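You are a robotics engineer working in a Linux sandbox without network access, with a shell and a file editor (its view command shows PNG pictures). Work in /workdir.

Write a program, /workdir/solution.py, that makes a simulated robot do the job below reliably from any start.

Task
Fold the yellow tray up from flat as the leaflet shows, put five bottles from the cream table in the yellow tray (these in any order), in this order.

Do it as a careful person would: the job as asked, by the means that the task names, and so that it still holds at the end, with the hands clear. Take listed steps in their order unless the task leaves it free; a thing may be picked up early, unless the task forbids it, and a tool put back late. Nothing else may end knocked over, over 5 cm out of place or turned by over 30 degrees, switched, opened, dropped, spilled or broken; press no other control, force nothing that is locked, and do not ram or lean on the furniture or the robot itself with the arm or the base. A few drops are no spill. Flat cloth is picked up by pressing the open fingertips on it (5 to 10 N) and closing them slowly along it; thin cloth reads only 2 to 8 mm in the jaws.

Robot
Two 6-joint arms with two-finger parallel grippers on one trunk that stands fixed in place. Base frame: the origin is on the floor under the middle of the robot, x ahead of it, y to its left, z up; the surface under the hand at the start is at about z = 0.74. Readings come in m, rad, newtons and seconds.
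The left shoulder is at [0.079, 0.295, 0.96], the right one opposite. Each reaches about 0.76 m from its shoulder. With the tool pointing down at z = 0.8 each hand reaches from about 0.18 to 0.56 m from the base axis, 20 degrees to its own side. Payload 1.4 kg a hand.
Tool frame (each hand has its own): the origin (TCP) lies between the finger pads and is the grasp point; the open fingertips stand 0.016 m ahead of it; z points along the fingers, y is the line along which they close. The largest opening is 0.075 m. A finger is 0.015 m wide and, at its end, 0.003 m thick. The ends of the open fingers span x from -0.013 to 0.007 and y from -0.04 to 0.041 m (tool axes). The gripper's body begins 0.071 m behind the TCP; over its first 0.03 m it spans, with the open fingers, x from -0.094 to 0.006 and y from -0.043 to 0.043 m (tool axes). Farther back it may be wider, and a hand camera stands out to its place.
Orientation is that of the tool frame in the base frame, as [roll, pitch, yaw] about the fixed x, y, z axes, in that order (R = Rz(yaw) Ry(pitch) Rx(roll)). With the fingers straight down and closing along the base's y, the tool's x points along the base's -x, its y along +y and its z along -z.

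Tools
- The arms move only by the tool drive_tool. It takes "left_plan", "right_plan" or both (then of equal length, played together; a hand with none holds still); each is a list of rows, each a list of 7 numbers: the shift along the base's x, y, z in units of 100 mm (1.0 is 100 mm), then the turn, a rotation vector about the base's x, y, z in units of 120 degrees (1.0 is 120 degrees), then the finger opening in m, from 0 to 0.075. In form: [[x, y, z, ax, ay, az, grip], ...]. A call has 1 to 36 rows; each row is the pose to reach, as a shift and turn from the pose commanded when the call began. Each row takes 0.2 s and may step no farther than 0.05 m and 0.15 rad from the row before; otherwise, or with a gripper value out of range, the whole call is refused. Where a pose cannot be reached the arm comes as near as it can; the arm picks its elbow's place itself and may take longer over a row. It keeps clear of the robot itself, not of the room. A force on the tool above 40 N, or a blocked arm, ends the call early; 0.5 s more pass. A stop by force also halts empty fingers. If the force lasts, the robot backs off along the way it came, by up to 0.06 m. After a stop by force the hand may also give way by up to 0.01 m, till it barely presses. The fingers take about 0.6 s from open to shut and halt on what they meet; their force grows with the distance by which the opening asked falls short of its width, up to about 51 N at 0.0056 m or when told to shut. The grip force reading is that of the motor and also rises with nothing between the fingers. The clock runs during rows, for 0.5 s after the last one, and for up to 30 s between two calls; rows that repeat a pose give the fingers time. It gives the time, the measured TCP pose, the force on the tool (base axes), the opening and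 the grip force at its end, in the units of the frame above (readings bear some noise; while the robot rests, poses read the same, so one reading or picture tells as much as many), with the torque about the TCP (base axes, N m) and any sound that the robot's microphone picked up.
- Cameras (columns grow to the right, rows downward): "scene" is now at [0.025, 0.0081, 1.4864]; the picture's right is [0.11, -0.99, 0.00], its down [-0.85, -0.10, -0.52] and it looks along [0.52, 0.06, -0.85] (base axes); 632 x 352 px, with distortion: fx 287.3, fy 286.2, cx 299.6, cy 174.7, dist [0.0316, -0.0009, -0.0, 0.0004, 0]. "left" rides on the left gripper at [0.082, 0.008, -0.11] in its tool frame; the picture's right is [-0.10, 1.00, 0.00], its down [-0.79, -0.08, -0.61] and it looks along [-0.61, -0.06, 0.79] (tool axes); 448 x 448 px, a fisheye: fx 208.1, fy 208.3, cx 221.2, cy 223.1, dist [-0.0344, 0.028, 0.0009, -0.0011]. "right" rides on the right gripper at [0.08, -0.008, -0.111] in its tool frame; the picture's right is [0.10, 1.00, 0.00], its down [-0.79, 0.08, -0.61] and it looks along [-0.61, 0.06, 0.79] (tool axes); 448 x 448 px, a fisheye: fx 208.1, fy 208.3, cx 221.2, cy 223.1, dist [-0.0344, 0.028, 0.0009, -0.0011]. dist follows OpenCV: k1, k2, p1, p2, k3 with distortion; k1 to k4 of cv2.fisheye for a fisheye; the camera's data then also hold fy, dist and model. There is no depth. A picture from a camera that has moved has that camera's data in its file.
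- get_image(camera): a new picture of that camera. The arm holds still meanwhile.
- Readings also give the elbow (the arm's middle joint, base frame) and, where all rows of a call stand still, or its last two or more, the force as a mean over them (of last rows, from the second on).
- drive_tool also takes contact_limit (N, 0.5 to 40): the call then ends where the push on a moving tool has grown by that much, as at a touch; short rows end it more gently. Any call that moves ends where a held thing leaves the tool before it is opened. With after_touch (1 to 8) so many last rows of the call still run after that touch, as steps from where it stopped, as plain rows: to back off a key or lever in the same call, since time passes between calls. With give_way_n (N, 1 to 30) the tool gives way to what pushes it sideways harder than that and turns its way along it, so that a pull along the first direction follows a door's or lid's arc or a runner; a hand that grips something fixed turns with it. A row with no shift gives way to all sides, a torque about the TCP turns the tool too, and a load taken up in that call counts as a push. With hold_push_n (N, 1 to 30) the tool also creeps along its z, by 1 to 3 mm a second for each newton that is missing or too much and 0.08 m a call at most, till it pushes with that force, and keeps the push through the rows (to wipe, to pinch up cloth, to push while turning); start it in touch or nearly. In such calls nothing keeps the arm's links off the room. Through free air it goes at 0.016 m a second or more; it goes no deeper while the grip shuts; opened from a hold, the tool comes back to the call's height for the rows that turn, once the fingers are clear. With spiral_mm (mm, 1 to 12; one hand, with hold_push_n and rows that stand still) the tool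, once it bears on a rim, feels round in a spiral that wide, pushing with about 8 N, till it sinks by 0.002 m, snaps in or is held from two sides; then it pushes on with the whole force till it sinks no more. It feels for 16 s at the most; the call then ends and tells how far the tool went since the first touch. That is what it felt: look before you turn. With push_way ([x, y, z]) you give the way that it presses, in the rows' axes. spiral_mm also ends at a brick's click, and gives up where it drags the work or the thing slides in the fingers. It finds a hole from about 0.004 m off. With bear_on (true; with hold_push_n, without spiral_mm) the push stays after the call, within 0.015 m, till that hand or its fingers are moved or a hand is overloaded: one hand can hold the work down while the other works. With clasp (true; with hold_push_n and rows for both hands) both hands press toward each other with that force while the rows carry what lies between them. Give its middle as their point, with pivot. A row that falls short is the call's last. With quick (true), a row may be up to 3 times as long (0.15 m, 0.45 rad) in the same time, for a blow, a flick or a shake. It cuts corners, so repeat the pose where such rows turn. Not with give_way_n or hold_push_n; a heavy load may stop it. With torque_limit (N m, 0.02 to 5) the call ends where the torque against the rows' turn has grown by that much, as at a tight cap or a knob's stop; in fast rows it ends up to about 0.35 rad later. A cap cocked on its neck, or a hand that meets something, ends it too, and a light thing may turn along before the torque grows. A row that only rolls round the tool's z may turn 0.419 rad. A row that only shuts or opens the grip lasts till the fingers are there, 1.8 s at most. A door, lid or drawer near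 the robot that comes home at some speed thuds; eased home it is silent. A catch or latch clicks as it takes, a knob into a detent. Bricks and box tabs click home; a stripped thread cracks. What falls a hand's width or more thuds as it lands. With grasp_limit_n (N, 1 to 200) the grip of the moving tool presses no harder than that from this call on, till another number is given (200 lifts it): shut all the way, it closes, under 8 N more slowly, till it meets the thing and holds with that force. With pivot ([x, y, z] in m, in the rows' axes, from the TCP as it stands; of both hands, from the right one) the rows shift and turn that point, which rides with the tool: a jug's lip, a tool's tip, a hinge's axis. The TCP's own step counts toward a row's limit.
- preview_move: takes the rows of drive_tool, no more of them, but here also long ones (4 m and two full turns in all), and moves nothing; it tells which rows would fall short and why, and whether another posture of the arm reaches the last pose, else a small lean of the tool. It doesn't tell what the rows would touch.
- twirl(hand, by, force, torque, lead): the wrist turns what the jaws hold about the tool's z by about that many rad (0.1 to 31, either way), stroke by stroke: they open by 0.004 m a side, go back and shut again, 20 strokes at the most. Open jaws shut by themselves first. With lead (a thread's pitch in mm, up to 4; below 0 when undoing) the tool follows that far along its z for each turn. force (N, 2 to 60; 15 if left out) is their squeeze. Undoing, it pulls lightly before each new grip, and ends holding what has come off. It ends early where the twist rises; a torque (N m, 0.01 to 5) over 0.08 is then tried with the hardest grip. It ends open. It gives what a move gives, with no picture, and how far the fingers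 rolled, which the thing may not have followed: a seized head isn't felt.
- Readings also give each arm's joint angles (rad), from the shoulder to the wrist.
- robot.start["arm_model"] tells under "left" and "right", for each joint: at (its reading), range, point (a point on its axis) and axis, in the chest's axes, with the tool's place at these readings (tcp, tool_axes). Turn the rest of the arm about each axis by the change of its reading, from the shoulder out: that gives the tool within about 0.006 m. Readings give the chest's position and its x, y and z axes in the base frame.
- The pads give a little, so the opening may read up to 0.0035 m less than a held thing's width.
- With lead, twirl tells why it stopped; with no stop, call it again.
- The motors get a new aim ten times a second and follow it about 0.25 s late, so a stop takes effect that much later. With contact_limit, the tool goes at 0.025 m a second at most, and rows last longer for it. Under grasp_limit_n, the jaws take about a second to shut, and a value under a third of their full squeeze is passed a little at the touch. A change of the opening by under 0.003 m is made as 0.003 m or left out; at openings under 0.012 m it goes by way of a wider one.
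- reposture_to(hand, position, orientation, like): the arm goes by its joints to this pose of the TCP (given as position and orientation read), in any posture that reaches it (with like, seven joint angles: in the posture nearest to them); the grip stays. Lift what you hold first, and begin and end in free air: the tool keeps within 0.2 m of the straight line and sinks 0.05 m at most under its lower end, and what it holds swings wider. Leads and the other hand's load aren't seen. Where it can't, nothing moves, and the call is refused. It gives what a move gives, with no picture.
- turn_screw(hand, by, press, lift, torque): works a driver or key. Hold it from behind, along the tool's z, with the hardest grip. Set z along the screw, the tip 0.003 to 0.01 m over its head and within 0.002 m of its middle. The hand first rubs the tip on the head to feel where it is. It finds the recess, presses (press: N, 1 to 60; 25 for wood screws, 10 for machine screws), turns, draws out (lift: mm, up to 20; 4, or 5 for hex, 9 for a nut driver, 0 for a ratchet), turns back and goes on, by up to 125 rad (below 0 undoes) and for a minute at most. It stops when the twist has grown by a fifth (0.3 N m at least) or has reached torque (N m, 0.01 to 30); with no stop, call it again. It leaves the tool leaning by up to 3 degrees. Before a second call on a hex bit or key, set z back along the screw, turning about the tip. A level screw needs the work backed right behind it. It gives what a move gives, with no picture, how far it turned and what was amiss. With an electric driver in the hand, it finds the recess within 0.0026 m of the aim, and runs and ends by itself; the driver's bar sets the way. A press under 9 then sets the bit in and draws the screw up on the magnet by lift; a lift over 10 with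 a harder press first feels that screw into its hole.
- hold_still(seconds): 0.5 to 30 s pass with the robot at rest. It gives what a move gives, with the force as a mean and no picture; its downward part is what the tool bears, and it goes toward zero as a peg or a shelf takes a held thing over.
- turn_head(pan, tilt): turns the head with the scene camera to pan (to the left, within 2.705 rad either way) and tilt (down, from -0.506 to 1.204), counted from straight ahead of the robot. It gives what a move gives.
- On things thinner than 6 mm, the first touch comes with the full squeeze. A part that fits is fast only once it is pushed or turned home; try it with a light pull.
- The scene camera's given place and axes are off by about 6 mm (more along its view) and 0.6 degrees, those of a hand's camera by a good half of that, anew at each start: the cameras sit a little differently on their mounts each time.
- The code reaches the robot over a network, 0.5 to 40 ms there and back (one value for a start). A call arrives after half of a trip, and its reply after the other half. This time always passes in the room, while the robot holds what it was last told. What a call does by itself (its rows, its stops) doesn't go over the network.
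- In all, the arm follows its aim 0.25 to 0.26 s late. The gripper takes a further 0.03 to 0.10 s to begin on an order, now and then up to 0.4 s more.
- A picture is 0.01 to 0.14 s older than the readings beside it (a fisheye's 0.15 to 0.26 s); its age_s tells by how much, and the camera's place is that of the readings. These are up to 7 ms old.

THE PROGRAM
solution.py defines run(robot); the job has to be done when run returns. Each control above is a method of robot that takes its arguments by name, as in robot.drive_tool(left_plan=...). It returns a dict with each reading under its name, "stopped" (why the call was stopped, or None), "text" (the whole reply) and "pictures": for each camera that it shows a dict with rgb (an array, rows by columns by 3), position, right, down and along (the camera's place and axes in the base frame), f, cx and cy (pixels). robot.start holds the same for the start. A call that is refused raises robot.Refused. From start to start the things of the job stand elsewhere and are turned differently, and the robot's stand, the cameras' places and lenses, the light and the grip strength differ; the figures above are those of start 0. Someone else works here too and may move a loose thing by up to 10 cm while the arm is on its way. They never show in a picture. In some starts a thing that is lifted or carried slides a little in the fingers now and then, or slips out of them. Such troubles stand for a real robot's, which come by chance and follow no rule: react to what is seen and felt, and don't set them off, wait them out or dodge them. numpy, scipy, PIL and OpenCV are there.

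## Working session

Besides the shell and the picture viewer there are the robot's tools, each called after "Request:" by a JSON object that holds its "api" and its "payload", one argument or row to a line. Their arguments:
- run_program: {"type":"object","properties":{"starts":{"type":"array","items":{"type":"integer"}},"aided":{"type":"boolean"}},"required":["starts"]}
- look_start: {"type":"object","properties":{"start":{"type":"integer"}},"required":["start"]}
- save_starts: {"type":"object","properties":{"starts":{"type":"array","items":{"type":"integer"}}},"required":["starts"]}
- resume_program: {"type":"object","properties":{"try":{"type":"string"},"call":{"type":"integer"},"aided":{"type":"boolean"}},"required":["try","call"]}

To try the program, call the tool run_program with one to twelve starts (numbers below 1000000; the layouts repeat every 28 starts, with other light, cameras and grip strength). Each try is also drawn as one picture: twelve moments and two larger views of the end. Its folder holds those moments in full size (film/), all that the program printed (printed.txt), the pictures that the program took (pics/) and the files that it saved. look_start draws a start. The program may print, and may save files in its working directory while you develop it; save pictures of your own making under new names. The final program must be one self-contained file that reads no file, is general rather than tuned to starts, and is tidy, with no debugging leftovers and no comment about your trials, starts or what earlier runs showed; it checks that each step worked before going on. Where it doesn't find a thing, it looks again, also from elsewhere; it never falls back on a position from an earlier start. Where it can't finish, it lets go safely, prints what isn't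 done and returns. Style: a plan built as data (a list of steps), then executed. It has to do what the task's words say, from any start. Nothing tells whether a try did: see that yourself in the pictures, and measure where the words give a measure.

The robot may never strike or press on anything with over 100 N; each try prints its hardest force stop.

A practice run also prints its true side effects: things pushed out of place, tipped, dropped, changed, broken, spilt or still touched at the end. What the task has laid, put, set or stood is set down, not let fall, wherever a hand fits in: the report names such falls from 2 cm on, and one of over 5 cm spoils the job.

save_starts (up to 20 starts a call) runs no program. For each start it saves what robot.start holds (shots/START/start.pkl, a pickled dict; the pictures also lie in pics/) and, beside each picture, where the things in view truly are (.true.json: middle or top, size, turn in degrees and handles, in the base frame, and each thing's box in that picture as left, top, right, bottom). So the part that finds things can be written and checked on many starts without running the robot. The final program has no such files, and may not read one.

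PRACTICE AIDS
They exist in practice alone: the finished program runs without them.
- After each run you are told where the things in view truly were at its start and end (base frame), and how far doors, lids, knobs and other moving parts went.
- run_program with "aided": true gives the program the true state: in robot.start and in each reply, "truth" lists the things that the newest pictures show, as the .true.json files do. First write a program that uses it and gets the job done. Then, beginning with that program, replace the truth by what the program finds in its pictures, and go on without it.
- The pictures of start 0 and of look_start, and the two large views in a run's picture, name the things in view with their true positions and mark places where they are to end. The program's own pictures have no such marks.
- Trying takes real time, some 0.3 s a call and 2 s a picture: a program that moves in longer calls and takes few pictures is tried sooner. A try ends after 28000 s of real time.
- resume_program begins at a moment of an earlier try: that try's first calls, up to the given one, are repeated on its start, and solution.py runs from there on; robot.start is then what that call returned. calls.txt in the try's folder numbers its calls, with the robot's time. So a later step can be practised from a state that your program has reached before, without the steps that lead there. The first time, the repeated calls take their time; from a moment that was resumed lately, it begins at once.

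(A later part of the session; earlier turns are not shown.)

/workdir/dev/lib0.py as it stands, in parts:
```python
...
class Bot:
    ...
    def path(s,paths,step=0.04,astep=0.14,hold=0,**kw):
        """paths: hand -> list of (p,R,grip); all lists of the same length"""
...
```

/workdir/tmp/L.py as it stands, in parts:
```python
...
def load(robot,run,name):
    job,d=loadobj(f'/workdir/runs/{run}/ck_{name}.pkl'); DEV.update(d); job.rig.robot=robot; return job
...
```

```bash
cd /workdir && cat dev/x0.py dev/x1.py dev/x4.py
```

```text
class Job: pass
HOME={'left':[.3,.36,.92],'right':[.3,-.3,.92]}
def prologue(robot):
    j=Job(); j.rig=g=Rig(robot)
    for h in SIDES: g.move(h,[Way(HOME[h],DOWN,OPEN)])
    g.picture('scene'); j.tray=t=truetray()
    for h,sg in (('left',1),('right',-1)):
        views=[]
        for x,y,z,az,l in [(0,.05,.11,-60,15),(-.06,.09,.08,-10,25),(.05,.03,.09,-90,28),(-.04,.02,.06,-70,10),(0,.1,.11,-40,30),(.03,.04,.06,-80,20)]:
            g.move(h,[Way(t.at([x,sg*y,z]),t.T@aimed(az*sg,l))]); v=g.picture(h); p,R,_,n=track(v,t,radii=(24,16,10,6,4,3)); views.append((v,p,R)); print(n,end=' ')
        a=g.arms[h]; calibrate(a,t,views); print(h,mm(a.offset),mm(a.play),mm(a.mount_shift),mm(t.centre-truetray().centre))
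        g.move(h,[Way(t.at([0,sg*.08,.14]),t.T@aimed(-60*sg,20)),Way(HOME[h],DOWN)])
    return j
def look(j,h,tool,name=None,free=()):
    """true place of the tool point in the tray frame; the tray is moved so that the arm agrees"""
    a=j.rig.arms[h]; t=j.tray; v=j.rig.picture(h); t.angles=truth()
    if name: keep(j,v,name)
    p,R,an,n=track(v,t,free); pl,ax=a.mounted(v); tip=p+R@ax.T@(tool-pl)
    t.T=turn(rotvec(v.R@R.T)*UP); t.centre=a.point(tool)-t.T@tip; j.n=n
    return tip
def gap(j): return round(float(apart(*[a.spheres() for a in j.rig.arms.values()]))*1000)
def say(j,h,tag,tool=TIP):
    a=j.rig.arms[h]; print(tag,mm(j.tray.local(a.point(tool))),np.round(a.felt(tool)@j.tray.T,1),'gap',gap(j),tang())
def padpt(R,d,g): return A([.0073 if R[2,0]<0 else -.006,-np.sign(R[:,1]@d)*g/2,.016])
CORNERS=A([[x,y,.016] for x in(.0073,-.006) for y in(.0014,-.0014)])
def corner(R,d): return CORNERS[np.argmax(CORNERS@(R.T@d))]
def hold(j,h,x,y,R,F=15):
    t=j.tray; R=t.T@R; pt=corner(R,-UP); w=Way(t.at([x,y,.003]),R,0,tool=pt)
    j.rig.move(h,[w.but(UP*.1),w.but(UP*.015)]); j.rig.move(h,[w,w.but(force=-F*UP,rows=3)],step=.005); say(j,h,'hold',pt)
def unhold(j,h):
    w=j.rig.arms[h].aim(); j.rig.move(h,[w.but(force=NO_FORCE,rows=3),w.but(UP*.02,force=NO_FORCE,rows=2),w.but(UP*.12,force=NO_FORCE)])
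def seat(j,h,E,d0,R,g,pt,Fd=1.):
    """land outside the edge point E and slide up to it"""
    t=j.tray; a=j.rig.arms[h]; p=E+d0*.005; w=Way(t.at(p),R,g,tool=pt)
    j.rig.move(h,[w.but(UP*.06),w.but(UP*.008)],step=.02)
    for i in range(6):
        tip=look(j,h,pt); print('  land',mm(tip),np.round(a.felt(pt)@t.T,1),j.n,gap(j))
        if tip[2]<.0005: break
        e=d0*((p-tip)@d0)
        e[2]=-min(tip[2]+.001,.005) if tip[2]<.004 or abs(e@d0)<.003 else .004-tip[2]
        j.rig.move(h,[a.aim(pt).but(t.T@e,rows=2)],step=.004)
    w=a.aim(pt).but(-t.T@d0*((tip-E)@d0)); n=1.5
    for i in range(6):
        j.rig.move(h,[w.but(force=-t.T@d0*n-UP*Fd,rows=4)])
        tip=look(j,h,pt); print('  push',n,mm(tip),np.round(a.felt(pt)@t.T,1))
        if (tip-E)@d0<.0018 and n>2: break
        n+=1.2
def arc(j,h,d0,L,pt,N,groups,k=.15):
    t=j.tray; a=j.rig.arms[h]; d0=t.T@d0; H=a.point(pt)-d0*L; R=a.aim().R
    for grp in groups:
        j.rig.move(h,[Way(H+swing(d0,th)*L,R,None,-swing(d0,th)*N+swing(d0,th+90)*k*math.radians(min(th,.45*th+5.5))/L,pt) for th in grp],step=.006); th=grp[-1]; x=a.point(pt)-H; r=np.hypot(x@d0,x[2])
        print('  ',th,'r %.1f th %.1f'%(r*1000,math.degrees(math.atan2(x[2],x@d0))),np.round(a.felt(pt)@t.T,1),tang())
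        if r<L-.012: break
def bend(th): return math.radians(min(th,.45*th+5.5))
def flick(j,h,E,d0,L,R,N=2.5,top=45,k=.07):
    t=j.tray; a=j.rig.arms[h]; pt=padpt(R,-t.T@d0,OPEN)
    seat(j,h,E,d0,R,OPEN,pt); d=t.T@d0; H=a.point(pt)-d*L
    ws=[Way(H+swing(d,th)*L,R,None,-swing(d,th)*N+swing(d,th+90)*k*bend(th)/L,pt) for th in np.arange(0,top+1,top/6)]
    j.rig.move(h,ws,step=.02); say(j,h,'flick',pt); w=ws[-1].but(force=NO_FORCE)
    j.rig.move(h,[w.but(UP*.005+d*.005,rows=2),w.but(UP*.01+d*.035)]); say(j,h,'  after',pt)
def sweep(j,h,groups,tag='',step=.006):
    a=j.rig.arms[h]; t=j.tray
    for name,ws in groups:
        j.rig.move(h,ws,step=step); w=ws[-1]; print(' ',tag,name,'lag',mm((a.point(w.tool)-w.p)@t.T),np.round(a.felt(w.tool)@t.T,1),np.round(w.force@t.T,1),gap(j),tang())
def align(a,b):
    c=np.cross(a,b); return turn(unit(c+1e-12)*math.atan2(np.linalg.norm(c),a@b))
def wall_by_ear(j,h,s,e,tout,lean=22,top=80,k=.4):
    t=j.tray; a=j.rig.arms[h]; d=e*Y
    R=t.T@about(X,-e*8)@aimed(0,tout)
    j.rig.move(h,[Way(t.at([s*.088,e*.17,.1]),R,OPEN)])
    flick(j,h,A([s*.088,e*.176,0]),d,EAR,R)
    R=t.T@about(X,-e*lean)@aimed(0,tout); g=.05; pt=padpt(R,-t.T@d,g); th0=truth()['ear',s,e]; H=A([s*.092,e*EAR_ROOT,.0015]); psi=90-lean
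    m0=min(.012,EAR*math.sin(math.radians(th0))-.001)
    def wp(th): return Way(t.at(H+swing(d,th)*EAR-swing(d,psi)*np.interp(th,[th0,psi],[m0,.022])+swing(d,psi-90)*.0015),R,g,tool=pt)
    w=wp(th0); j.rig.move(h,[w.but(t.T@d*.012+UP*.015)]); print('  tip',mm(look(j,h,pt,f'scoop{s}')),j.n); w=wp(th0)
    sweep(j,h,[('pre',[w.but(t.T@d*.008)]),('up',[wp(th) for th in np.linspace(th0,psi,6)])])
    w=wp(psi); tool=pt*[1,0,1]; w=Way(w.p-t.T@swing(d,psi-90)*.0015,R,.0005,tool=tool,rows=5); j.rig.move(h,[w,w.but(rows=3)]); say(j,h,'pinch',tool); print('   w',a.width,j.rig.reply[h+'_gripper_force'])
    p0=t.local(a.point(tool)); HW=A([s*HALF_WIDTH,p0[1],.0015]); n0=swing(d,psi+90)
    def sp(th):
        Q=about(-s*Y,th); r=Q@(p0-HW); M=k*bend(th)+.05
        return Way(t.at(HW+r),t.T@align(n0,Q@n0)@t.T.T@R,None,t.T@np.cross(-s*Y,r)*M/(r@r),tool)
    sweep(j,h,[(th,[sp(th-10),sp(th)]) for th in range(20,top+1,20)],'swing'); look(j,h,tool,f'swing{s}')
    back=[sp(th).but(force=sp(th).force*f) for th,f in((top-15,.7),(top-30,.35),(top-42,0))]
    sweep(j,h,[('back',back)]); w=back[-1].but(grip=.04,rows=3); j.rig.move(h,[w,w.but(-w.R[:,2]*.06)]); say(j,h,'released'); look(j,h,tool,f'rel{s}')
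def overfold(j,h,s,y,tout,top=160,k=.4,m=.010):
    t=j.tray; a=j.rig.arms[h]; R=t.T@aimed(0,tout); d=s*X; H=A([s*HALF_WIDTH,y,.0015]); th0=truth()['wall',s]
    pt=A([.0073 if s>0 else -.006,0,.016]); psi=90+tout if s>0 else 133-tout
    def wp(th,load=1):
        p=H+swing(d,th)*WALL-m*swing(d,max(psi,th))-swing(d,th+90)*.0015; r=WALL-m*(th>psi)
        M=k*min(math.radians(th-th0),bend(th))*load
        return Way(t.at(p),R,0,t.T@swing(d,th+90)*M/r,pt)
    w=wp(th0); j.rig.move(h,[a.aim().but(UP*.02,grip=0),w.but(t.T@d*.015+UP*.06),w.but(t.T@d*.015+UP*.01)]); print('  tip',mm(look(j,h,pt,f'over{s}')),j.n); w=wp(th0)
    sweep(j,h,[('pre',[w.but(t.T@d*.006),w])]+[(th,[wp(th-10),wp(th)]) for th in range(60,top+1,20)],'over'); look(j,h,pt,f'flat{s}')
    sweep(j,h,[('back',[wp(top-x,max(0,1-x/75)) for x in range(15,91,15)]+[wp(top-90,0).but(t.T@d*.01+UP*.04)])]); look(j,h,pt,f'up{s}')
def push(j,h,groups,tag='',step=.006,load=NO_FORCE,cap=12):
    a=j.rig.arms[h]; t=j.tray
    for name,ws in groups:
        j.rig.move(h,[w.but(force=w.force+load) for w in ws],step=step); w=ws[-1]; f=a.felt(w.tool); load=f-w.force
        print(' ',tag,name,'lag',mm((a.point(w.tool)-w.p)@t.T),np.round(f@t.T,1),gap(j),tang())
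        if np.linalg.norm(load)>cap: raise Trouble('blocked')
    return load
def preload(j,h,f):
    w=j.rig.arms[h].aim(corner(j.rig.arms[h].aim().R,-UP)); j.rig.move(h,[w.but(force=j.tray.T@A(f,float),rows=3)]); say(j,h,'preload',w.tool); print('   reading',j.rig.reply[h+'_contact_force'])
def overfold(j,h,s,y,R,top=155,wait=10):
    t=j.tray; a=j.rig.arms[h]; d=s*X; H=A([s*HALF_WIDTH,y,.0015]); th0=truth()['wall',s]
    pt=corner(R,-d)*[1,0,1]; e=R@(A([0,0,-1.]) if pt[0]>0 else A([-.682,0,-.731])); psi=math.degrees(math.atan2(e[2],e@d)); R=t.T@R; print('psi',psi)
    def wp(th):
        edge=H+swing(d,th)*WALL-swing(d,th+90)*.0015
        m=np.interp(th,[80,max(psi,100)+5,135],[(edge[2]-.008)/math.sin(math.radians(psi)),.016,.012])
        return Way(t.at(edge-m*swing(d,max(psi,th))),R,0,tool=pt)
    w=wp(th0); j.rig.move(h,[a.aim().but(UP*.02,grip=0),w.but(t.T@d*.015+UP*.07),w.but(t.T@d*.012+UP*.003)]); print('  tip',mm(look(j,h,pt,f'over{s}')),j.n); w=wp(th0)
    l=push(j,h,[('pre',[w.but(t.T@d*.004),w])]+[(th,[wp(th)]) for th in (45,55,62,70,75,80,90,100,110,120,130,140,150,top,top)],'over',cap=20); j.rig.note(j.rig.robot.hold_still(seconds=wait)); look(j,h,pt,f'flat{s}')
    push(j,h,[(top-x,[wp(top-x)]) for x in range(15,91,15)]+[('off',[wp(70).but(t.T@d*.01+UP*.04)])],load=l*.7,cap=20); look(j,h,pt,f'up{s}')
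def margin(j,h,ways,states,other=None,ignore=()):
    a=j.rig.arms[h]; t=j.tray
    R=A([w.R for w in ways]); p=A([w.p-w.R@w.tool for w in ways]); q,room=a.chain.ik(p,R); S=a.chain.spheres(q,A([w.grip for w in ways]))
    m=dict(reach=room.min()/10,table=(S[...,2]-.74-RADII-BERTH)[:,BACK>.02].min(),body=(box_distance(S,A([-1,-1,0]),A([.13,1,.92]))-RADII-.045)[:,:HAND+1].min())
    pg=np.min([panel_gaps(S,t,st) for st in states],0); pg[:,BACK<.02,0]=1
    for n in ignore: pg[:,:FINGERS,NAMES.index(n)]=1
    m['tray']=pg.min()
    if other is not None: m['arm']=apart(S[:,None],other[None]).min()-.02
    return m,S
def st(j,**k):
    an=truth()
    for n,v in k.items(): an[{'wp':('wall',1),'wm':('wall',-1)}[n]]=v
    return an
def best(f,cands,tag):
    res=sorted([(min(min(m.values()),.012)-c[0],i,m) for i,c in enumerate(cands) for m in [f(*c[1:])]],reverse=True); _,i,m=res[0]
    print(tag,cands[i][1:],{k:round(v*1000) for k,v in m.items()}); return cands[i][1:]
def pose(tout,lean,roll): return about(X,lean)@aimed(0,tout,roll)
def autohold(j,h,states,other,F):
    t=j.tray; sg=j.rig.arms[h].sign
    def f(v,u,tout,lean,roll):
        R=t.T@pose(tout,lean,roll); w=Way(t.at([v,u,.003]),R,0,tool=corner(R,-UP)); return margin(j,h,[w,w.but(UP*.03),w.but(UP*.08)],states,other)[0]
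    c=best(f,[((abs(v)*.03+abs(u)*.02+abs(lean)*3e-5+abs(tout)*3e-5),v,u,tout,lean,roll) for v in(-.03,0,.03) for u in sg*A([-.02,.01,.04,.07]) for tout in(0,15,30) for lean in -sg*A([0,15,25,35]) for roll in(0,)],'holder')
    hold(j,h,c[0],c[1],pose(*c[2:]),F)
def seat(j,h,E,d0,R,g,pt,Fd=1.):
    t=j.tray; a=j.rig.arms[h]; p=E+d0*.006; w=Way(t.at(p),R,g,tool=pt)
    j.rig.move(h,[w.but(UP*.08),w.but(UP*.008)],step=.02); last=None
    for i in range(6):
        tip=look(j,h,pt); z=a.point(pt)[2]; print('  land',mm(tip),np.round(a.felt(pt)@t.T,1),j.n,gap(j))
        if tip[2]<.0003 or (last is not None and tip[2]<.002 and last-z<.0007): break
        e=(p-tip)*[1,1,0]; last=z
        e[2]=-min(tip[2]+.001,.005) if tip[2]<.004 or abs(e@d0)<.003 else .004-tip[2]
        j.rig.move(h,[a.aim(pt).but(t.T@e,rows=2)],step=.004)
    return Way(a.point(pt)-t.T@d0*((tip-E)@d0),R,g,tool=pt)
def flick(j,h,E,d0,L,R,N=3,top=45):
    t=j.tray; a=j.rig.arms[h]; pt=padpt(R,-t.T@d0,OPEN)
    w=seat(j,h,E,d0,R,OPEN,pt); d=t.T@d0; H=w.p-d*L
    ws=[w.but(force=-d*N-UP,rows=4),w.but(force=-d*N,rows=3)]+[Way(H+swing(d,th)*L,R,None,-swing(d,th)*N,pt) for th in [.4,.8,1.2,1.6,2.2,3,5,9]+list(np.linspace(15,top,5))]
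    j.rig.move(h,ws,step=.02); say(j,h,'flick',pt); w=ws[-1].but(force=NO_FORCE)
    j.rig.move(h,[w.but(UP*.005+d*.005,rows=2),w.but(UP*.01+d*.035)]); say(j,h,'  after',pt)
def ear(j,h,s,e,tout,lean=18,top=167):
    t=j.tray; a=j.rig.arms[h]; d=e*Y
    R=t.T@about(X,-e*8)@aimed(0,tout)
    flick(j,h,A([s*.088-.006,e*.176,0]),d,EAR,R)
    R=t.T@about(X,-e*lean)@aimed(0,tout); th0=truth()['ear',s,e]; H=A([s*.090,e*EAR_ROOT,.0015]); psi=90-lean
    def wp(th):
        g=np.interp(th,[40,100],[OPEN,.04]); pt=padpt(R,-t.T@d,g); pt[0]=0; edge=H+swing(d,th)*EAR-swing(d,th+90)*.0015
        m=min(.02,(edge[2]-.009)/math.sin(math.radians(psi))) if th<psi else .02
        return Way(t.at(edge-swing(d,max(psi,th))*m),R,g,tool=pt)
    w=wp(th0); j.rig.move(h,[w.but(t.T@d*.012+UP*.01)]); look(j,h,w.tool); w=wp(th0)
    sweep(j,h,[('up',[w.but(t.T@d*.008)]+[wp(th) for th in np.linspace(th0,130,10)])],step=.012)
    push(j,h,[(th,[wp(th)]) for th in (145,157,top,top)],'ear')
    j.rig.move(h,[wp(th) for th in range(150,60,-15)]+[wp(70).but(t.T@d*.012+UP*.06)],step=.015); look(j,h,TIP,f'ear{s}{e}'); say(j,h,'done')
def away(j,h): j.rig.move(h,[j.rig.arms[h].aim().but(UP*.03),Way(HOME[h],DOWN)])
def pivot(j,h,s,e,t0,t1,lean=0,grip=14,wait=20):
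    t=j.tray; a=j.rig.arms[h]; H=A([s*HALF_WIDTH,e*EAR_ROOT,.0015]); d=s*X; tool=A([0,0,.016]); r=math.hypot(.018,.05); ph=math.degrees(math.atan2(.05,.018))
    def wp(th,g=0,F=0): return Way(t.at(H+swing(d,th+ph)*r),t.T@pose(t0+(t1-t0)*th/95,lean,0),g,t.T@swing(d,th+ph+90)*F,tool)
    th0=truth()['wall',s]; w=wp(th0,.035); j.rig.move(h,[a.aim().but(UP*.03),w.but(UP*.07),w.but(UP*.025)]); print(mm(look(j,h,tool,f'p{s}')),j.n)
    j.rig.move(h,[wp(th0,.035)],step=.008); tip=look(j,h,tool); print(mm(tip),mm(t.local(wp(th0).p)))
    j.rig.move(h,[wp(th0).but(rows=2),wp(th0).but(rows=5)],grasp_limit_n=grip); print('w',a.width,j.rig.reply[h+'_gripper_force'])
    F=0
    for th in (8,16,25,35,45,55,65,75,85,92,96,96,-1,85,72,60,54):
        if th<0: j.rig.note(j.rig.robot.hold_still(seconds=wait)); print(mm(look(j,h,tool,f'p90{s}')),j.n); F*=.7; continue
        w=wp(th,0,F); j.rig.move(h,[w.but(rows=2)],step=.005); f=a.felt(tool)@t.T; F=f@swing(d,th+ph+90); x=t.local(a.point(tool))-H
        print(' ',th,'th %.1f r %.1f'%(math.degrees(math.atan2(x[2],x@d))-ph,1000*(np.hypot(x[0],x[2])-r)),np.round(f,1),'F %.1f'%F,gap(j),tang())
        if abs(F)>16: raise Trouble('F')
    w=Way(a.point(tool),a.pose()[1],.03,tool=tool,rows=3); j.rig.move(h,[w.but(grip=0),w,w.but(UP*.05)],grasp_limit_n=200); look(j,h,tool,f'pup{s}'); say(j,h,'done')
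def edge_angle(p,s):
    x,z=s*p[0]-HALF_WIDTH,p[2]-.0015; al=np.linspace(0,.08,81); a=np.interp(al,[0,.04,.066,.08],[.0465,.044,.0307,.0235])
    along=np.interp(math.hypot(x,z),np.hypot(al,a)[8:],al[8:]); return math.degrees(math.atan2(z,x)-math.atan2(along,np.interp(along,al,a))),along
def edgept(s,e,th,along):
    a=np.interp(along,[0,.04,.066],[.0465,.044,.0307]); return A([s*HALF_WIDTH,e*(EAR_ROOT),.0015])+swing(s*X,th)*a+swing(s*X,th+90)*along
def press(j,h,s,e,R,wait=20,along=.036):
    t=j.tray; a=j.rig.arms[h]; pt=A([.0007,0,.016]); d=s*X
    def wp(th,F=0): return Way(t.at(edgept(s,e,th,along)),t.T@R,0,-t.T@swing(d,th)*F,pt)
    th=truth()['wall',s]; w=wp(th); j.rig.move(h,[a.aim().but(UP*.03,grip=0),w.but(t.T@d*.018+UP*.08),w.but(t.T@d*.015)]); print(mm(look(j,h,pt,f'w0{s}')),j.n)
    j.rig.move(h,[wp(th).but(t.T@d*.005)]); F=0
    for i in range(30):
        w=wp(min(th+10,97),F+.5); j.rig.move(h,[w.but(rows=2)],step=.005); f=a.felt(pt)@t.T; p=t.local(a.point(pt)); th,al=edge_angle(p,s); F=max(0,-f@swing(d,th))
        print('  th %.1f al %.1f u %.1f F %.1f'%(th,al*1000,p[1]*1000,F),np.round(f,1),gap(j),tang())
        if th>92 or F>18: break
    j.rig.note(j.rig.robot.hold_still(seconds=wait)); print(mm(look(j,h,pt,f'w90{s}')),j.n)
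    j.rig.move(h,[wp(90,F*.6),wp(75,F*.3),wp(60),wp(50),wp(50).but(UP*.04)]); look(j,h,pt,f'wup{s}'); say(j,h,'done')
def grab_ear(j,h,s,e,tout,lean=22):
    t=j.tray; a=j.rig.arms[h]; d=e*Y
    R=t.T@about(X,-e*8)@aimed(0,min(tout,20))
    j.rig.move(h,[Way(t.at([s*.088,e*.17,.1]),R,OPEN)])
    flick(j,h,A([s*.088,e*.176,0]),d,EAR,R)
    R=t.T@about(X,-e*lean)@aimed(0,tout); g=.05; pt=padpt(R,-t.T@d,g); pt[0]=0; th0=truth()['ear',s,e]; H=A([s*.092,e*EAR_ROOT,.0015]); psi=90-lean
    m0=min(.012,EAR*math.sin(math.radians(th0))-.007)
    def wp(th): return Way(t.at(H+swing(d,th)*EAR-swing(d,psi)*np.interp(th,[th0,psi],[m0,.030])+swing(d,psi-90)*.0015),R,g,tool=pt)
    w=wp(th0); j.rig.move(h,[w.but(t.T@d*.012+UP*.015)]); print('  tip',mm(look(j,h,pt,f'scoop{s}')),j.n); w=wp(th0)
    sweep(j,h,[('pre',[w.but(t.T@d*.008)]),('up',[wp(th) for th in np.linspace(th0,psi,6)])])
    w=wp(psi); tool=pt*[1,0,1]; w=Way(w.p-t.T@swing(d,psi-90)*.0015,R,.0005,tool=tool,rows=5); j.rig.move(h,[w,w.but(rows=3)]); say(j,h,'pinch',tool)
    return tool
def rigid(j,h,s,tool,angles):
    t=j.tray; a=j.rig.arms[h]; p0=t.local(a.point(tool)); R=a.pose()[1]; HW=A([s*HALF_WIDTH,p0[1],.0015]); ax=t.T@(-s*Y)
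    for th in angles:
        Q=about(-s*Y,th); w=Way(t.at(HW+Q@(p0-HW)),t.T@Q@t.T.T@R,None,tool=tool)
        j.rig.move(h,[w],step=.006,turn_step=.06)
        print(th,'hand %.1f'%math.degrees(rotvec(a.pose()[1]@R.T)@ax),'lag',mm((a.point(tool)-w.p)@t.T),'tau',np.round(STIFFNESS*(a.order-a.read-a.friction*a.heading),2),gap(j),tang())
def run(robot):
    j=load(robot,'035_start19','hold'); t=j.tray; h='left'; s,e=1,1
    tool=grab_ear(j,h,s,e,8); save('pinch',j)
    rigid(j,h,s,tool,[5,10,15,20,30,40,50,60,50,40,30,25])
    w=j.rig.arms[h].aim(tool).but(grip=.04,rows=3); j.rig.move(h,[w,w.but(-w.R[:,2]*.06)]); say(j,h,'released'); look(j,h,tool,'rel'); save('rel',j)
```

View /workdir/start0/pics/000_scene.png

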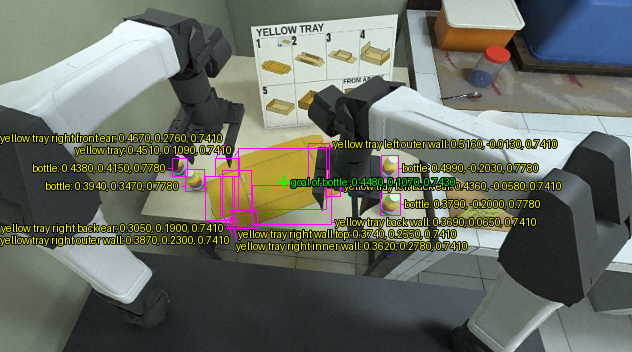

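```bash
cd /workdir && ls runs | tail -8 && ls runs/047_start19 runs/047_start19/film && cat shots/19/pics/000_scene.true.json | python3 -c "
import json,sys
d=json.load(sys.stdin)
for t in (d if isinstance(d,list) else d.get('things',d)): print(t)
" | cut -c1-400; cat dev/x2.py dev/x5.py dev/tail.py
```

```text
041_start19
042_start19
043_start19
044_start19
045_start19
046_start19
047_start19
048_start19
runs/047_start19:
calls.txt
ck_near.pkl
ck_walls.pkl
film
film.png
out.txt
pics
printed.txt
solution.py
x_p-1.pkl
x_p-1.png
x_p1.pkl
x_p1.png
x_p90-1.pkl
x_p90-1.png
x_p901.pkl
x_p901.png
x_pup-1.pkl
x_pup-1.png
x_pup1.pkl
x_pup1.png

runs/047_start19/film:
00_161s.png
01_170s.png
02_180s.png
03_180s.png
04_190s.png
05_201s.png
06_228s.png
07_240s.png
08_273s.png
09_273s.png
10_281s.png
11_281s.png
{'name': 'yellow tray', 'centre': [0.431, 0.049, 0.741], 'size': [0.226, 0.138, 0.003], 'yaw': 98.0, 'tilt': 0, 'foot_top_z': [0.74, 0.743], 'box': [238, 152, 313, 200]}
{'name': 'bottle', 'centre': [0.46, 0.326, 0.778], 'size': [0.038, 0.038, 0.076], 'yaw': -20.0, 'tilt': 0, 'foot_top_z': [0.74, 0.816], 'box': [183, 159, 197, 178]}
{'name': 'yellow tray inside', 'top': [0.427, 0.049, 0.743], 'size': [0.182, 0.111], 'yaw': 98.0}
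{'name': 'bottle', 'centre': [0.596, 0.3, 0.778], 'size': [0.038, 0.038, 0.076], 'yaw': 58.0, 'tilt': 0, 'foot_top_z': [0.74, 0.816]}
{'name': 'bottle', 'centre': [0.374, -0.218, 0.778], 'size': [0.038, 0.038, 0.076], 'yaw': 150.0, 'tilt': 0, 'foot_top_z': [0.74, 0.816], 'box': [351, 171, 366, 191]}
{'name': 'bottle', 'centre': [0.341, 0.332, 0.778], 'size': [0.038, 0.038, 0.076], 'yaw': -94.0, 'tilt': 0, 'foot_top_z': [0.74, 0.816], 'box': [169, 192, 191, 212]}
{'name': 'bottle', 'centre': [0.428, -0.296, 0.778], 'size': [0.038, 0.038, 0.076], 'yaw': -58.0, 'tilt': 0, 'foot_top_z': [0.74, 0.816], 'box': [371, 155, 387, 175]}
{'name': 'yellow tray left back ear', 'centre': [0.359, -0.103, 0.741], 'handles': [[0.366, -0.128, 0.741]], 'moves': 'turns', 'axis': [-0.99, -0.14, 0.0], 'pivot': [0.353, -0.073, 0.741], 'now': 0.0, 'shut_open': [90.0, 0.0], 'box': [312, 185, 333, 200]}
{'name': 'yellow tray right back ear', 'centre': [0.321, 0.176, 0.741], 'handles': [[0.321, 0.203, 0.741]], 'moves': 'turns', 'axis': [0.99, 0.14, 0.0], 'pivot': [0.323, 0.145, 0.741], 'now': 0.0, 'shut_open': [90.0, 0.0], 'box': [223, 201, 245, 216]}
{'name': 'yellow tray right wall top', 'centre': [0.408, 0.212, 0.741], 'moves': 'turns', 'axis': [0.99, 0.14, 0.0], 'pivot': [0.409, 0.209, 0.741], 'now': 0.0, 'shut_open': [90.0, 0.0], 'box': [223, 167, 227, 203]}
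{'name': 'yellow tray right inner wall', 'centre': [0.405, 0.239, 0.741], 'handles': [[0.402, 0.255, 0.741]], 'moves': 'turns', 'axis': [0.99, 0.14, 0.0], 'pivot': [0.408, 0.216, 0.741], 'now': 0.0, 'shut_open': [90.0, 0.0], 'box': [208, 167, 225, 205]}
{'name': 'yellow tray right outer wall', 'centre': [0.412, 0.185, 0.741], 'moves': 'turns', 'axis': [0.99, 0.14, 0.0], 'pivot': [0.415, 0.161, 0.741], 'now': 0.0, 'shut_open': [90.0, 0.0], 'box': [224, 163, 242, 204]}
{'name': 'yellow tray back wall', 'centre': [0.338, 0.036, 0.741], 'moves': 'turns', 'axis': [-0.14, 0.99, 0.0], 'pivot': [0.362, 0.04, 0.741], 'now': 0.0, 'shut_open': [90.0, 0.0], 'box': [244, 188, 315, 214]}
{'name': 'yellow tray left outer wall', 'centre': [0.449, -0.087, 0.741], 'moves': 'turns', 'axis': [-0.99, -0.14, 0.0], 'pivot': [0.446, -0.063, 0.741], 'now': 0.0, 'shut_open': [90.0, 0.0], 'box': [304, 154, 325, 188]}
{'name': 'yellow tray left wall top', 'centre': [0.453, -0.114, 0.741], 'moves': 'turns', 'axis': [-0.99, -0.14, 0.0], 'pivot': [0.453, -0.111, 0.741], 'now': 0.0, 'shut_open': [90.0, 0.0], 'box': [318, 155, 325, 174]}
{'name': 'yellow tray left inner wall', 'centre': [0.457, -0.141, 0.741], 'handles': [[0.459, -0.156, 0.741]], 'moves': 'turns', 'axis': [-0.99, -0.14, 0.0], 'pivot': [0.453, -0.117, 0.741], 'now': 0.0, 'shut_open': [90.0, 0.0], 'box': [320, 155, 342, 181]}
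def run(robot):
    j=load(robot,'046_start19','ears'); t=j.tray; h='left'
    press(j,h,-1,1,pose(0,0,-90)); save('near',j)
    press(j,h,1,1,pose(0,0,-90)); j.rig.picture('scene'); save('walls',j)
def run(robot):
    j=load(robot,'038_start19','rel'); t=j.tray
    j.rig.move('left',[j.rig.arms['left'].aim().but(t.T@Y*.03+UP*.03)])
    unhold(j,'right'); hold(j,'right',-.03,-.015,aimed(80,38,-80),22); preload(j,'right',[3,0,-22]); save('held',j)
    overfold(j,'left',1,.025,about(X,-20)@aimed(0,16)); save('wall',j)
_run=run
def run(robot):
    f=io.StringIO(); t0=time.process_time()
    with contextlib.redirect_stdout(f):
        try: _run(Spy(robot))
        except Exception: print(traceback.format_exc()[-1100:])
        print('cpu %.0f s'%(time.process_time()-t0))
    open('out.txt','w').write(f.getvalue())
```

View /workdir/runs/047_start19/film.png

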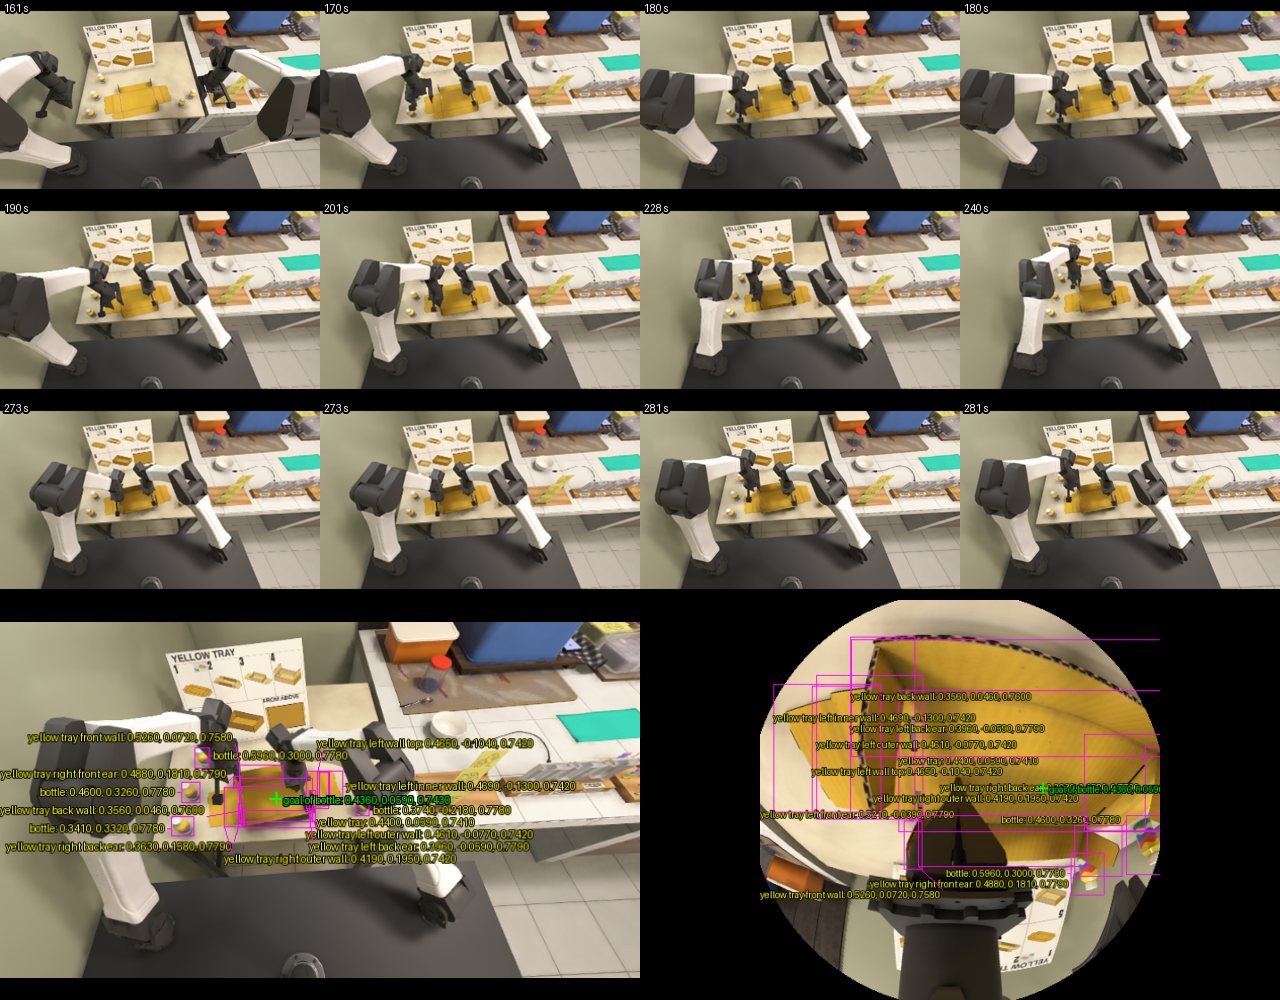

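```bash
cd /workdir && cat runs/047_start19/out.txt | cut -c1-200 | head -70; cat dev/mont.py; ls tmp | head -50
```

```text
[-90.1 109.9  74.6] 124
[-87.4 109.2  48. ] [-86.9 110.   51.5]
w 0.006 0.0
  8 th -0.3 r 2.5 [ 1.2  0.  -0.4] F 1.1 95 w-=4 e++=92 e-+=90 e+-=92 e--=89
  16 th 2.9 r 2.4 [2.7 0.3 0.9] F 2.8 94 w-=6 e++=92 e-+=90 e+-=92 e--=89
  25 th 7.7 r 1.7 [5.  0.2 0.4] F 4.9 92 w-=10 e++=92 e-+=90 e+-=92 e--=89
  35 th 20.7 r 0.2 [ 6.3 -0.7 -2.9] F 6.9 88 w-=10 e++=92 e-+=90 e+-=92 e--=89
  45 th 28.5 r 0.5 [ 7.8 -1.  -6.2] F 9.7 84 w-=19 e++=92 e-+=90 e+-=91 e--=89
  55 th 52.1 r 3.2 [ 7.8 -1.2 -9.2] F 11.7 83 w-=38 e++=92 e-+=90 e+-=91 e--=89
  65 th 79.0 r 8.9 [ 6.2 -1.  -6.1] F 8.7 85 w-=63 e++=92 e-+=89 e+-=91 e--=89
  75 th 85.9 r 9.8 [ 3.2 -1.2 -6.4] F 7.1 86 w-=70 e++=92 e-+=88 e+-=91 e--=89
  85 th 90.5 r 8.7 [ 1.6 -1.  -6.9] F 6.9 89 w-=75 e++=92 e-+=88 e+-=91 e--=89
  92 th 96.7 r 8.9 [ 0.8 -1.  -6.6] F 6.6 92 w-=81 e++=92 e-+=88 e+-=91 e--=89
  96 th 100.2 r 8.7 [ 0.3 -0.9 -6.7] F 6.6 91 w-=84 e++=92 e-+=88 e+-=91 e--=89
  96 th 100.3 r 9.1 [ 0.2 -1.  -7. ] F 6.8 92 w-=84 e++=92 e-+=88 e+-=91 e--=89
[-13.6 113.1  15.4] 74
  85 th 94.4 r 4.8 [ 1.  -0.5 -3.4] F 3.5 87 w-=83 e++=92 e-+=91 e+-=91 e--=89
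  72 th 87.1 r 5.1 [ 0.5 -0.7  1. ] F -0.5 82 w-=77 e++=92 e-+=90 e+-=91 e--=89
  60 th 66.0 r 2.9 [-1.3 -0.9  0.3] F -1.2 80 w-=58 e++=92 e-+=91 e+-=91 e--=89
  54 th 59.5 r 1.8 [-1.8 -0.8  0.8] F -2.0 80 w-=53 e++=92 e-+=91 e+-=91 e--=89
done [-31.8 111.8  91.8] [-0.2 -0.2 -0.5] gap 83 w-=49 e++=92 e-+=90 e+-=91 e--=89
CHECKPOINT near call 171
[ 86.6 114.3  76.9] 92
[ 85.8 111.1  51.7] [ 86.7 110.   51.6]
w 0.0102 0.1
  8 th 5.1 r -1.4 [-0.4 -0.7 -0. ] F 0.4 91 w+=3 w-=49 e++=91 e-+=90 e+-=91 e--=89
  16 th 8.1 r -1.7 [-1.2 -0.8 -1.3] F 1.1 91 w+=5 w-=49 e++=91 e-+=90 e+-=91 e--=89
  25 th 13.0 r -1.7 [-3.  -0.7  2.3] F 2.8 92 w+=9 w-=49 e++=91 e-+=90 e+-=91 e--=89
  35 th 21.1 r -2.8 [-4.5 -0.9 -0.1] F 4.4 93 w+=11 w-=49 e++=91 e-+=90 e+-=91 e--=89
  45 th 31.2 r -2.1 [-5.7 -1.1 -1.3] F 5.7 94 w+=14 w-=49 e++=91 e-+=90 e+-=91 e--=89
  55 th 35.9 r -1.1 [-6.5 -1.3 -4.1] F 7.6 93 w+=17 w-=49 e++=91 e-+=90 e+-=91 e--=89
  65 th 41.7 r -1.0 [-6.7 -1.6 -8.1] F 10.4 87 w+=21 w-=49 e++=92 e-+=90 e+-=91 e--=89
  75 th 51.8 r -0.2 [ -5.7  -1.8 -13.9] F 14.7 85 w+=21 w-=49 e++=91 e-+=90 e+-=91 e--=89
  85 th 106.1 r 25.8 [-5.9  0.8 -5.4] F 7.4 81 w+=21 w-=49 e++=87 e-+=90 e+-=91 e--=89
  92 th 108.2 r 22.8 [-1.2  0.3 -2.7] F 2.9 82 w+=21 w-=49 e++=87 e-+=90 e+-=91 e--=89
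  96 th 108.0 r 21.8 [ 1.4 -0.  -1.1] F 0.8 82 w+=21 w-=49 e++=88 e-+=90 e+-=91 e--=89
  96 th 106.7 r 20.5 [ 2.  -0.1  0.5] F -1.0 82 w+=21 w-=49 e++=88 e-+=90 e+-=91 e--=89
[10.9 90.6 13.1] 25
  85 th 84.9 r 3.3 [ 2.1  1.5 -2.5] F 1.4 105 w+=21 w-=49 e++=79 e-+=90 e+-=91 e--=89
  72 th 79.9 r 5.6 [ 0.3  2.  -0.4] F 0.2 105 w+=21 w-=49 e++=80 e-+=90 e+-=91 e--=89
  60 th 75.1 r 5.4 [0.6 2.5 4.4] F -3.3 104 w+=21 w-=49 e++=80 e-+=90 e+-=91 e--=89
  54 th 52.6 r -1.7 [2.6 2.3 2.4] F -3.5 105 w+=21 w-=49 e++=84 e-+=90 e+-=91 e--=89
done [ 32.8 112.5  90.1] [0.1 0.6 0.6] gap 95 w+=42 w-=49 e++=85 e-+=90 e+-=91 e--=89
CHECKPOINT walls call 197
cpu 1 s
import sys,cv2,glob,numpy as np,os
# mont.py run cols scale names...
run=sys.argv[1]; cols=int(sys.argv[2]); sc=float(sys.argv[3]); names=sys.argv[4:]
d=sorted(glob.glob(f'/workdir/runs/{run}*'))[-1] if run!='last' else sorted(glob.glob('/workdir/runs/*'),key=lambda s:int(os.path.basename(s).split('_')[0]))[-1]
fs=[]
for n in names or ['*']:
    fs+=sorted(glob.glob(f'{d}/**/x_{n}.png',recursive=True)) or sorted(glob.glob(f'{d}/{n}.png'))
ims=[]
for f in fs:
    im=cv2.imread(f)
    if im.shape[1]==632 and os.environ.get('CROP'):
        x0,y0,x1,y1=map(int,os.environ['CROP'].split(',')); im=im[y0:y1,x0:x1]; k=448/im.shape[1]; im=cv2.resize(im,None,fx=k*sc,fy=k*sc,interpolation=cv2.INTER_CUBIC)
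    else: im=cv2.resize(im,None,fx=sc,fy=sc,interpolation=cv2.INTER_CUBIC if sc>1 else cv2.INTER_AREA)
    cv2.putText(im,os.path.basename(f)[:-4].replace('x_',''),(4,16),0,.55,(0,0,255),2); ims.append(im)
H=max(i.shape[0] for i in ims); W=max(i.shape[1] for i in ims)
rows=(len(ims)+cols-1)//cols
out=np.zeros((rows*H,cols*W,3),np.uint8)
for k,i in enumerate(ims): out[k//cols*H:k//cols*H+i.shape[0],k%cols*W:k%cols*W+i.shape[1]]=i
cv2.imwrite('/workdir/tmp/m.png',out); print(d,out.shape)
L.py
a.png
b.png
cal.py
cal19.pkl
cv.py
k.py
kq.py
m.png
m0.png
m1.png
m2.png
r1.py
shape.py
t.py
tr.py
ws.py
```

```bash
cd /workdir
cat dev/tops.py; python3 - <<'E'
import sys; sys.path.insert(0,'/workdir/tmp'); sys.path.insert(0,'/workdir/dev')
import json
for n in range(28):
    d=json.load(open(f'/workdir/shots/{n}/pics/000_scene.true.json'))
    d=d if isinstance(d,list) else d['things']
    t=[x for x in d if x['name']=='yellow tray'][0]
    print(n,t['centre'][:2],round(t['yaw']%180-90),end=' | ')
E
```

```text
import sys,pickle,json,glob
exec(open('/workdir/tmp/L.py').read())
def lay(n):
    st=pickle.load(open(f'/workdir/shots/{n}/start.pkl','rb'))
    th={}
    for f in glob.glob(f'/workdir/shots/{n}/pics/*.true.json'):
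        d=json.load(open(f)); d=d if isinstance(d,list) else d['things']
        for t in d: th[(t['name'],tuple(np.round(t['centre'],2)) if t['name']=='bottle' else 0)]=t
    t=th['yellow tray',0]; tray=Tray([*t['centre'][:2],.74],t['yaw']%180-90)
    return st,tray,A([t['centre'] for k,t in th.items() if k[0]=='bottle']),th
if __name__=='__main__':
    ims=[]
    for n in map(int,sys.argv[1:]):
        st,tray,b,th=lay(n); cam=Camera(st['pictures']['scene'])
        s=.003; xs=np.arange(.95,.1,-s); ys=np.arange(.75,-.5,-s)
        P=np.stack([*np.meshgrid(xs,ys,indexing='ij'),np.full((len(xs),len(ys)),.74)],-1); px=cam.project(P).astype(np.float32)
        im=cv2.remap(cam.rgb,px[...,0],px[...,1],cv2.INTER_LINEAR)[:,:,::-1].copy()
        f=lambda p:(int((.75-p[1])/s),int((.95-p[0])/s))
        for p in b: cv2.circle(im,f(p),6,(0,0,255),1)
        for y in(.3,-.3): cv2.circle(im,f([.06,y]),int(.5/s),(255,0,0),1)
        cv2.putText(im,str(n),(5,20),0,.7,(0,255,0),2); ims.append(im)
    while len(ims)%3: ims.append(ims[0]*0)
    cv2.imwrite('/workdir/tmp/m.png',np.vstack([np.hstack(ims[i:i+3]) for i in range(0,len(ims),3)]))
0 [0.451, 0.109] 28 | 1 [0.394, 0.155] -16 | 2 [0.448, 0.092] 11 | 3 [0.413, 0.193] -24 | 4 [0.417, 0.146] -6 | 5 [0.384, 0.14] 3 | 6 [0.488, 0.134] -27 | 7 [0.378, 0.149] -13 | 8 [0.455, 0.029] -3 | 9 [0.536, 0.055] 23 | 10 [0.441, 0.21] 19 | 11 [0.445, 0.022] -17 | 12 [0.44, 0.169] 12 | 13 [0.46, 0.138] 3 | 14 [0.538, 0.076] 11 | 15 [0.511, 0.031] 5 | 16 [0.485, 0.247] -6 | 17 [0.44, 0.187] 27 | 18 [0.456, 0.147] 14 | 19 [0.431, 0.049] 8 | 20 [0.517, 0.173] 6 | 21 [0.527, 0.033] 21 | 22 [0.509, 0.078] 8 | 23 [0.553, 0.248] -27 | 24 [0.45, 0.137] -11 | 25 [0.544, 0.22] 23 | 26 [0.526, 0.186] 10 | 27 [0.521, 0.018] -15 | 
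```

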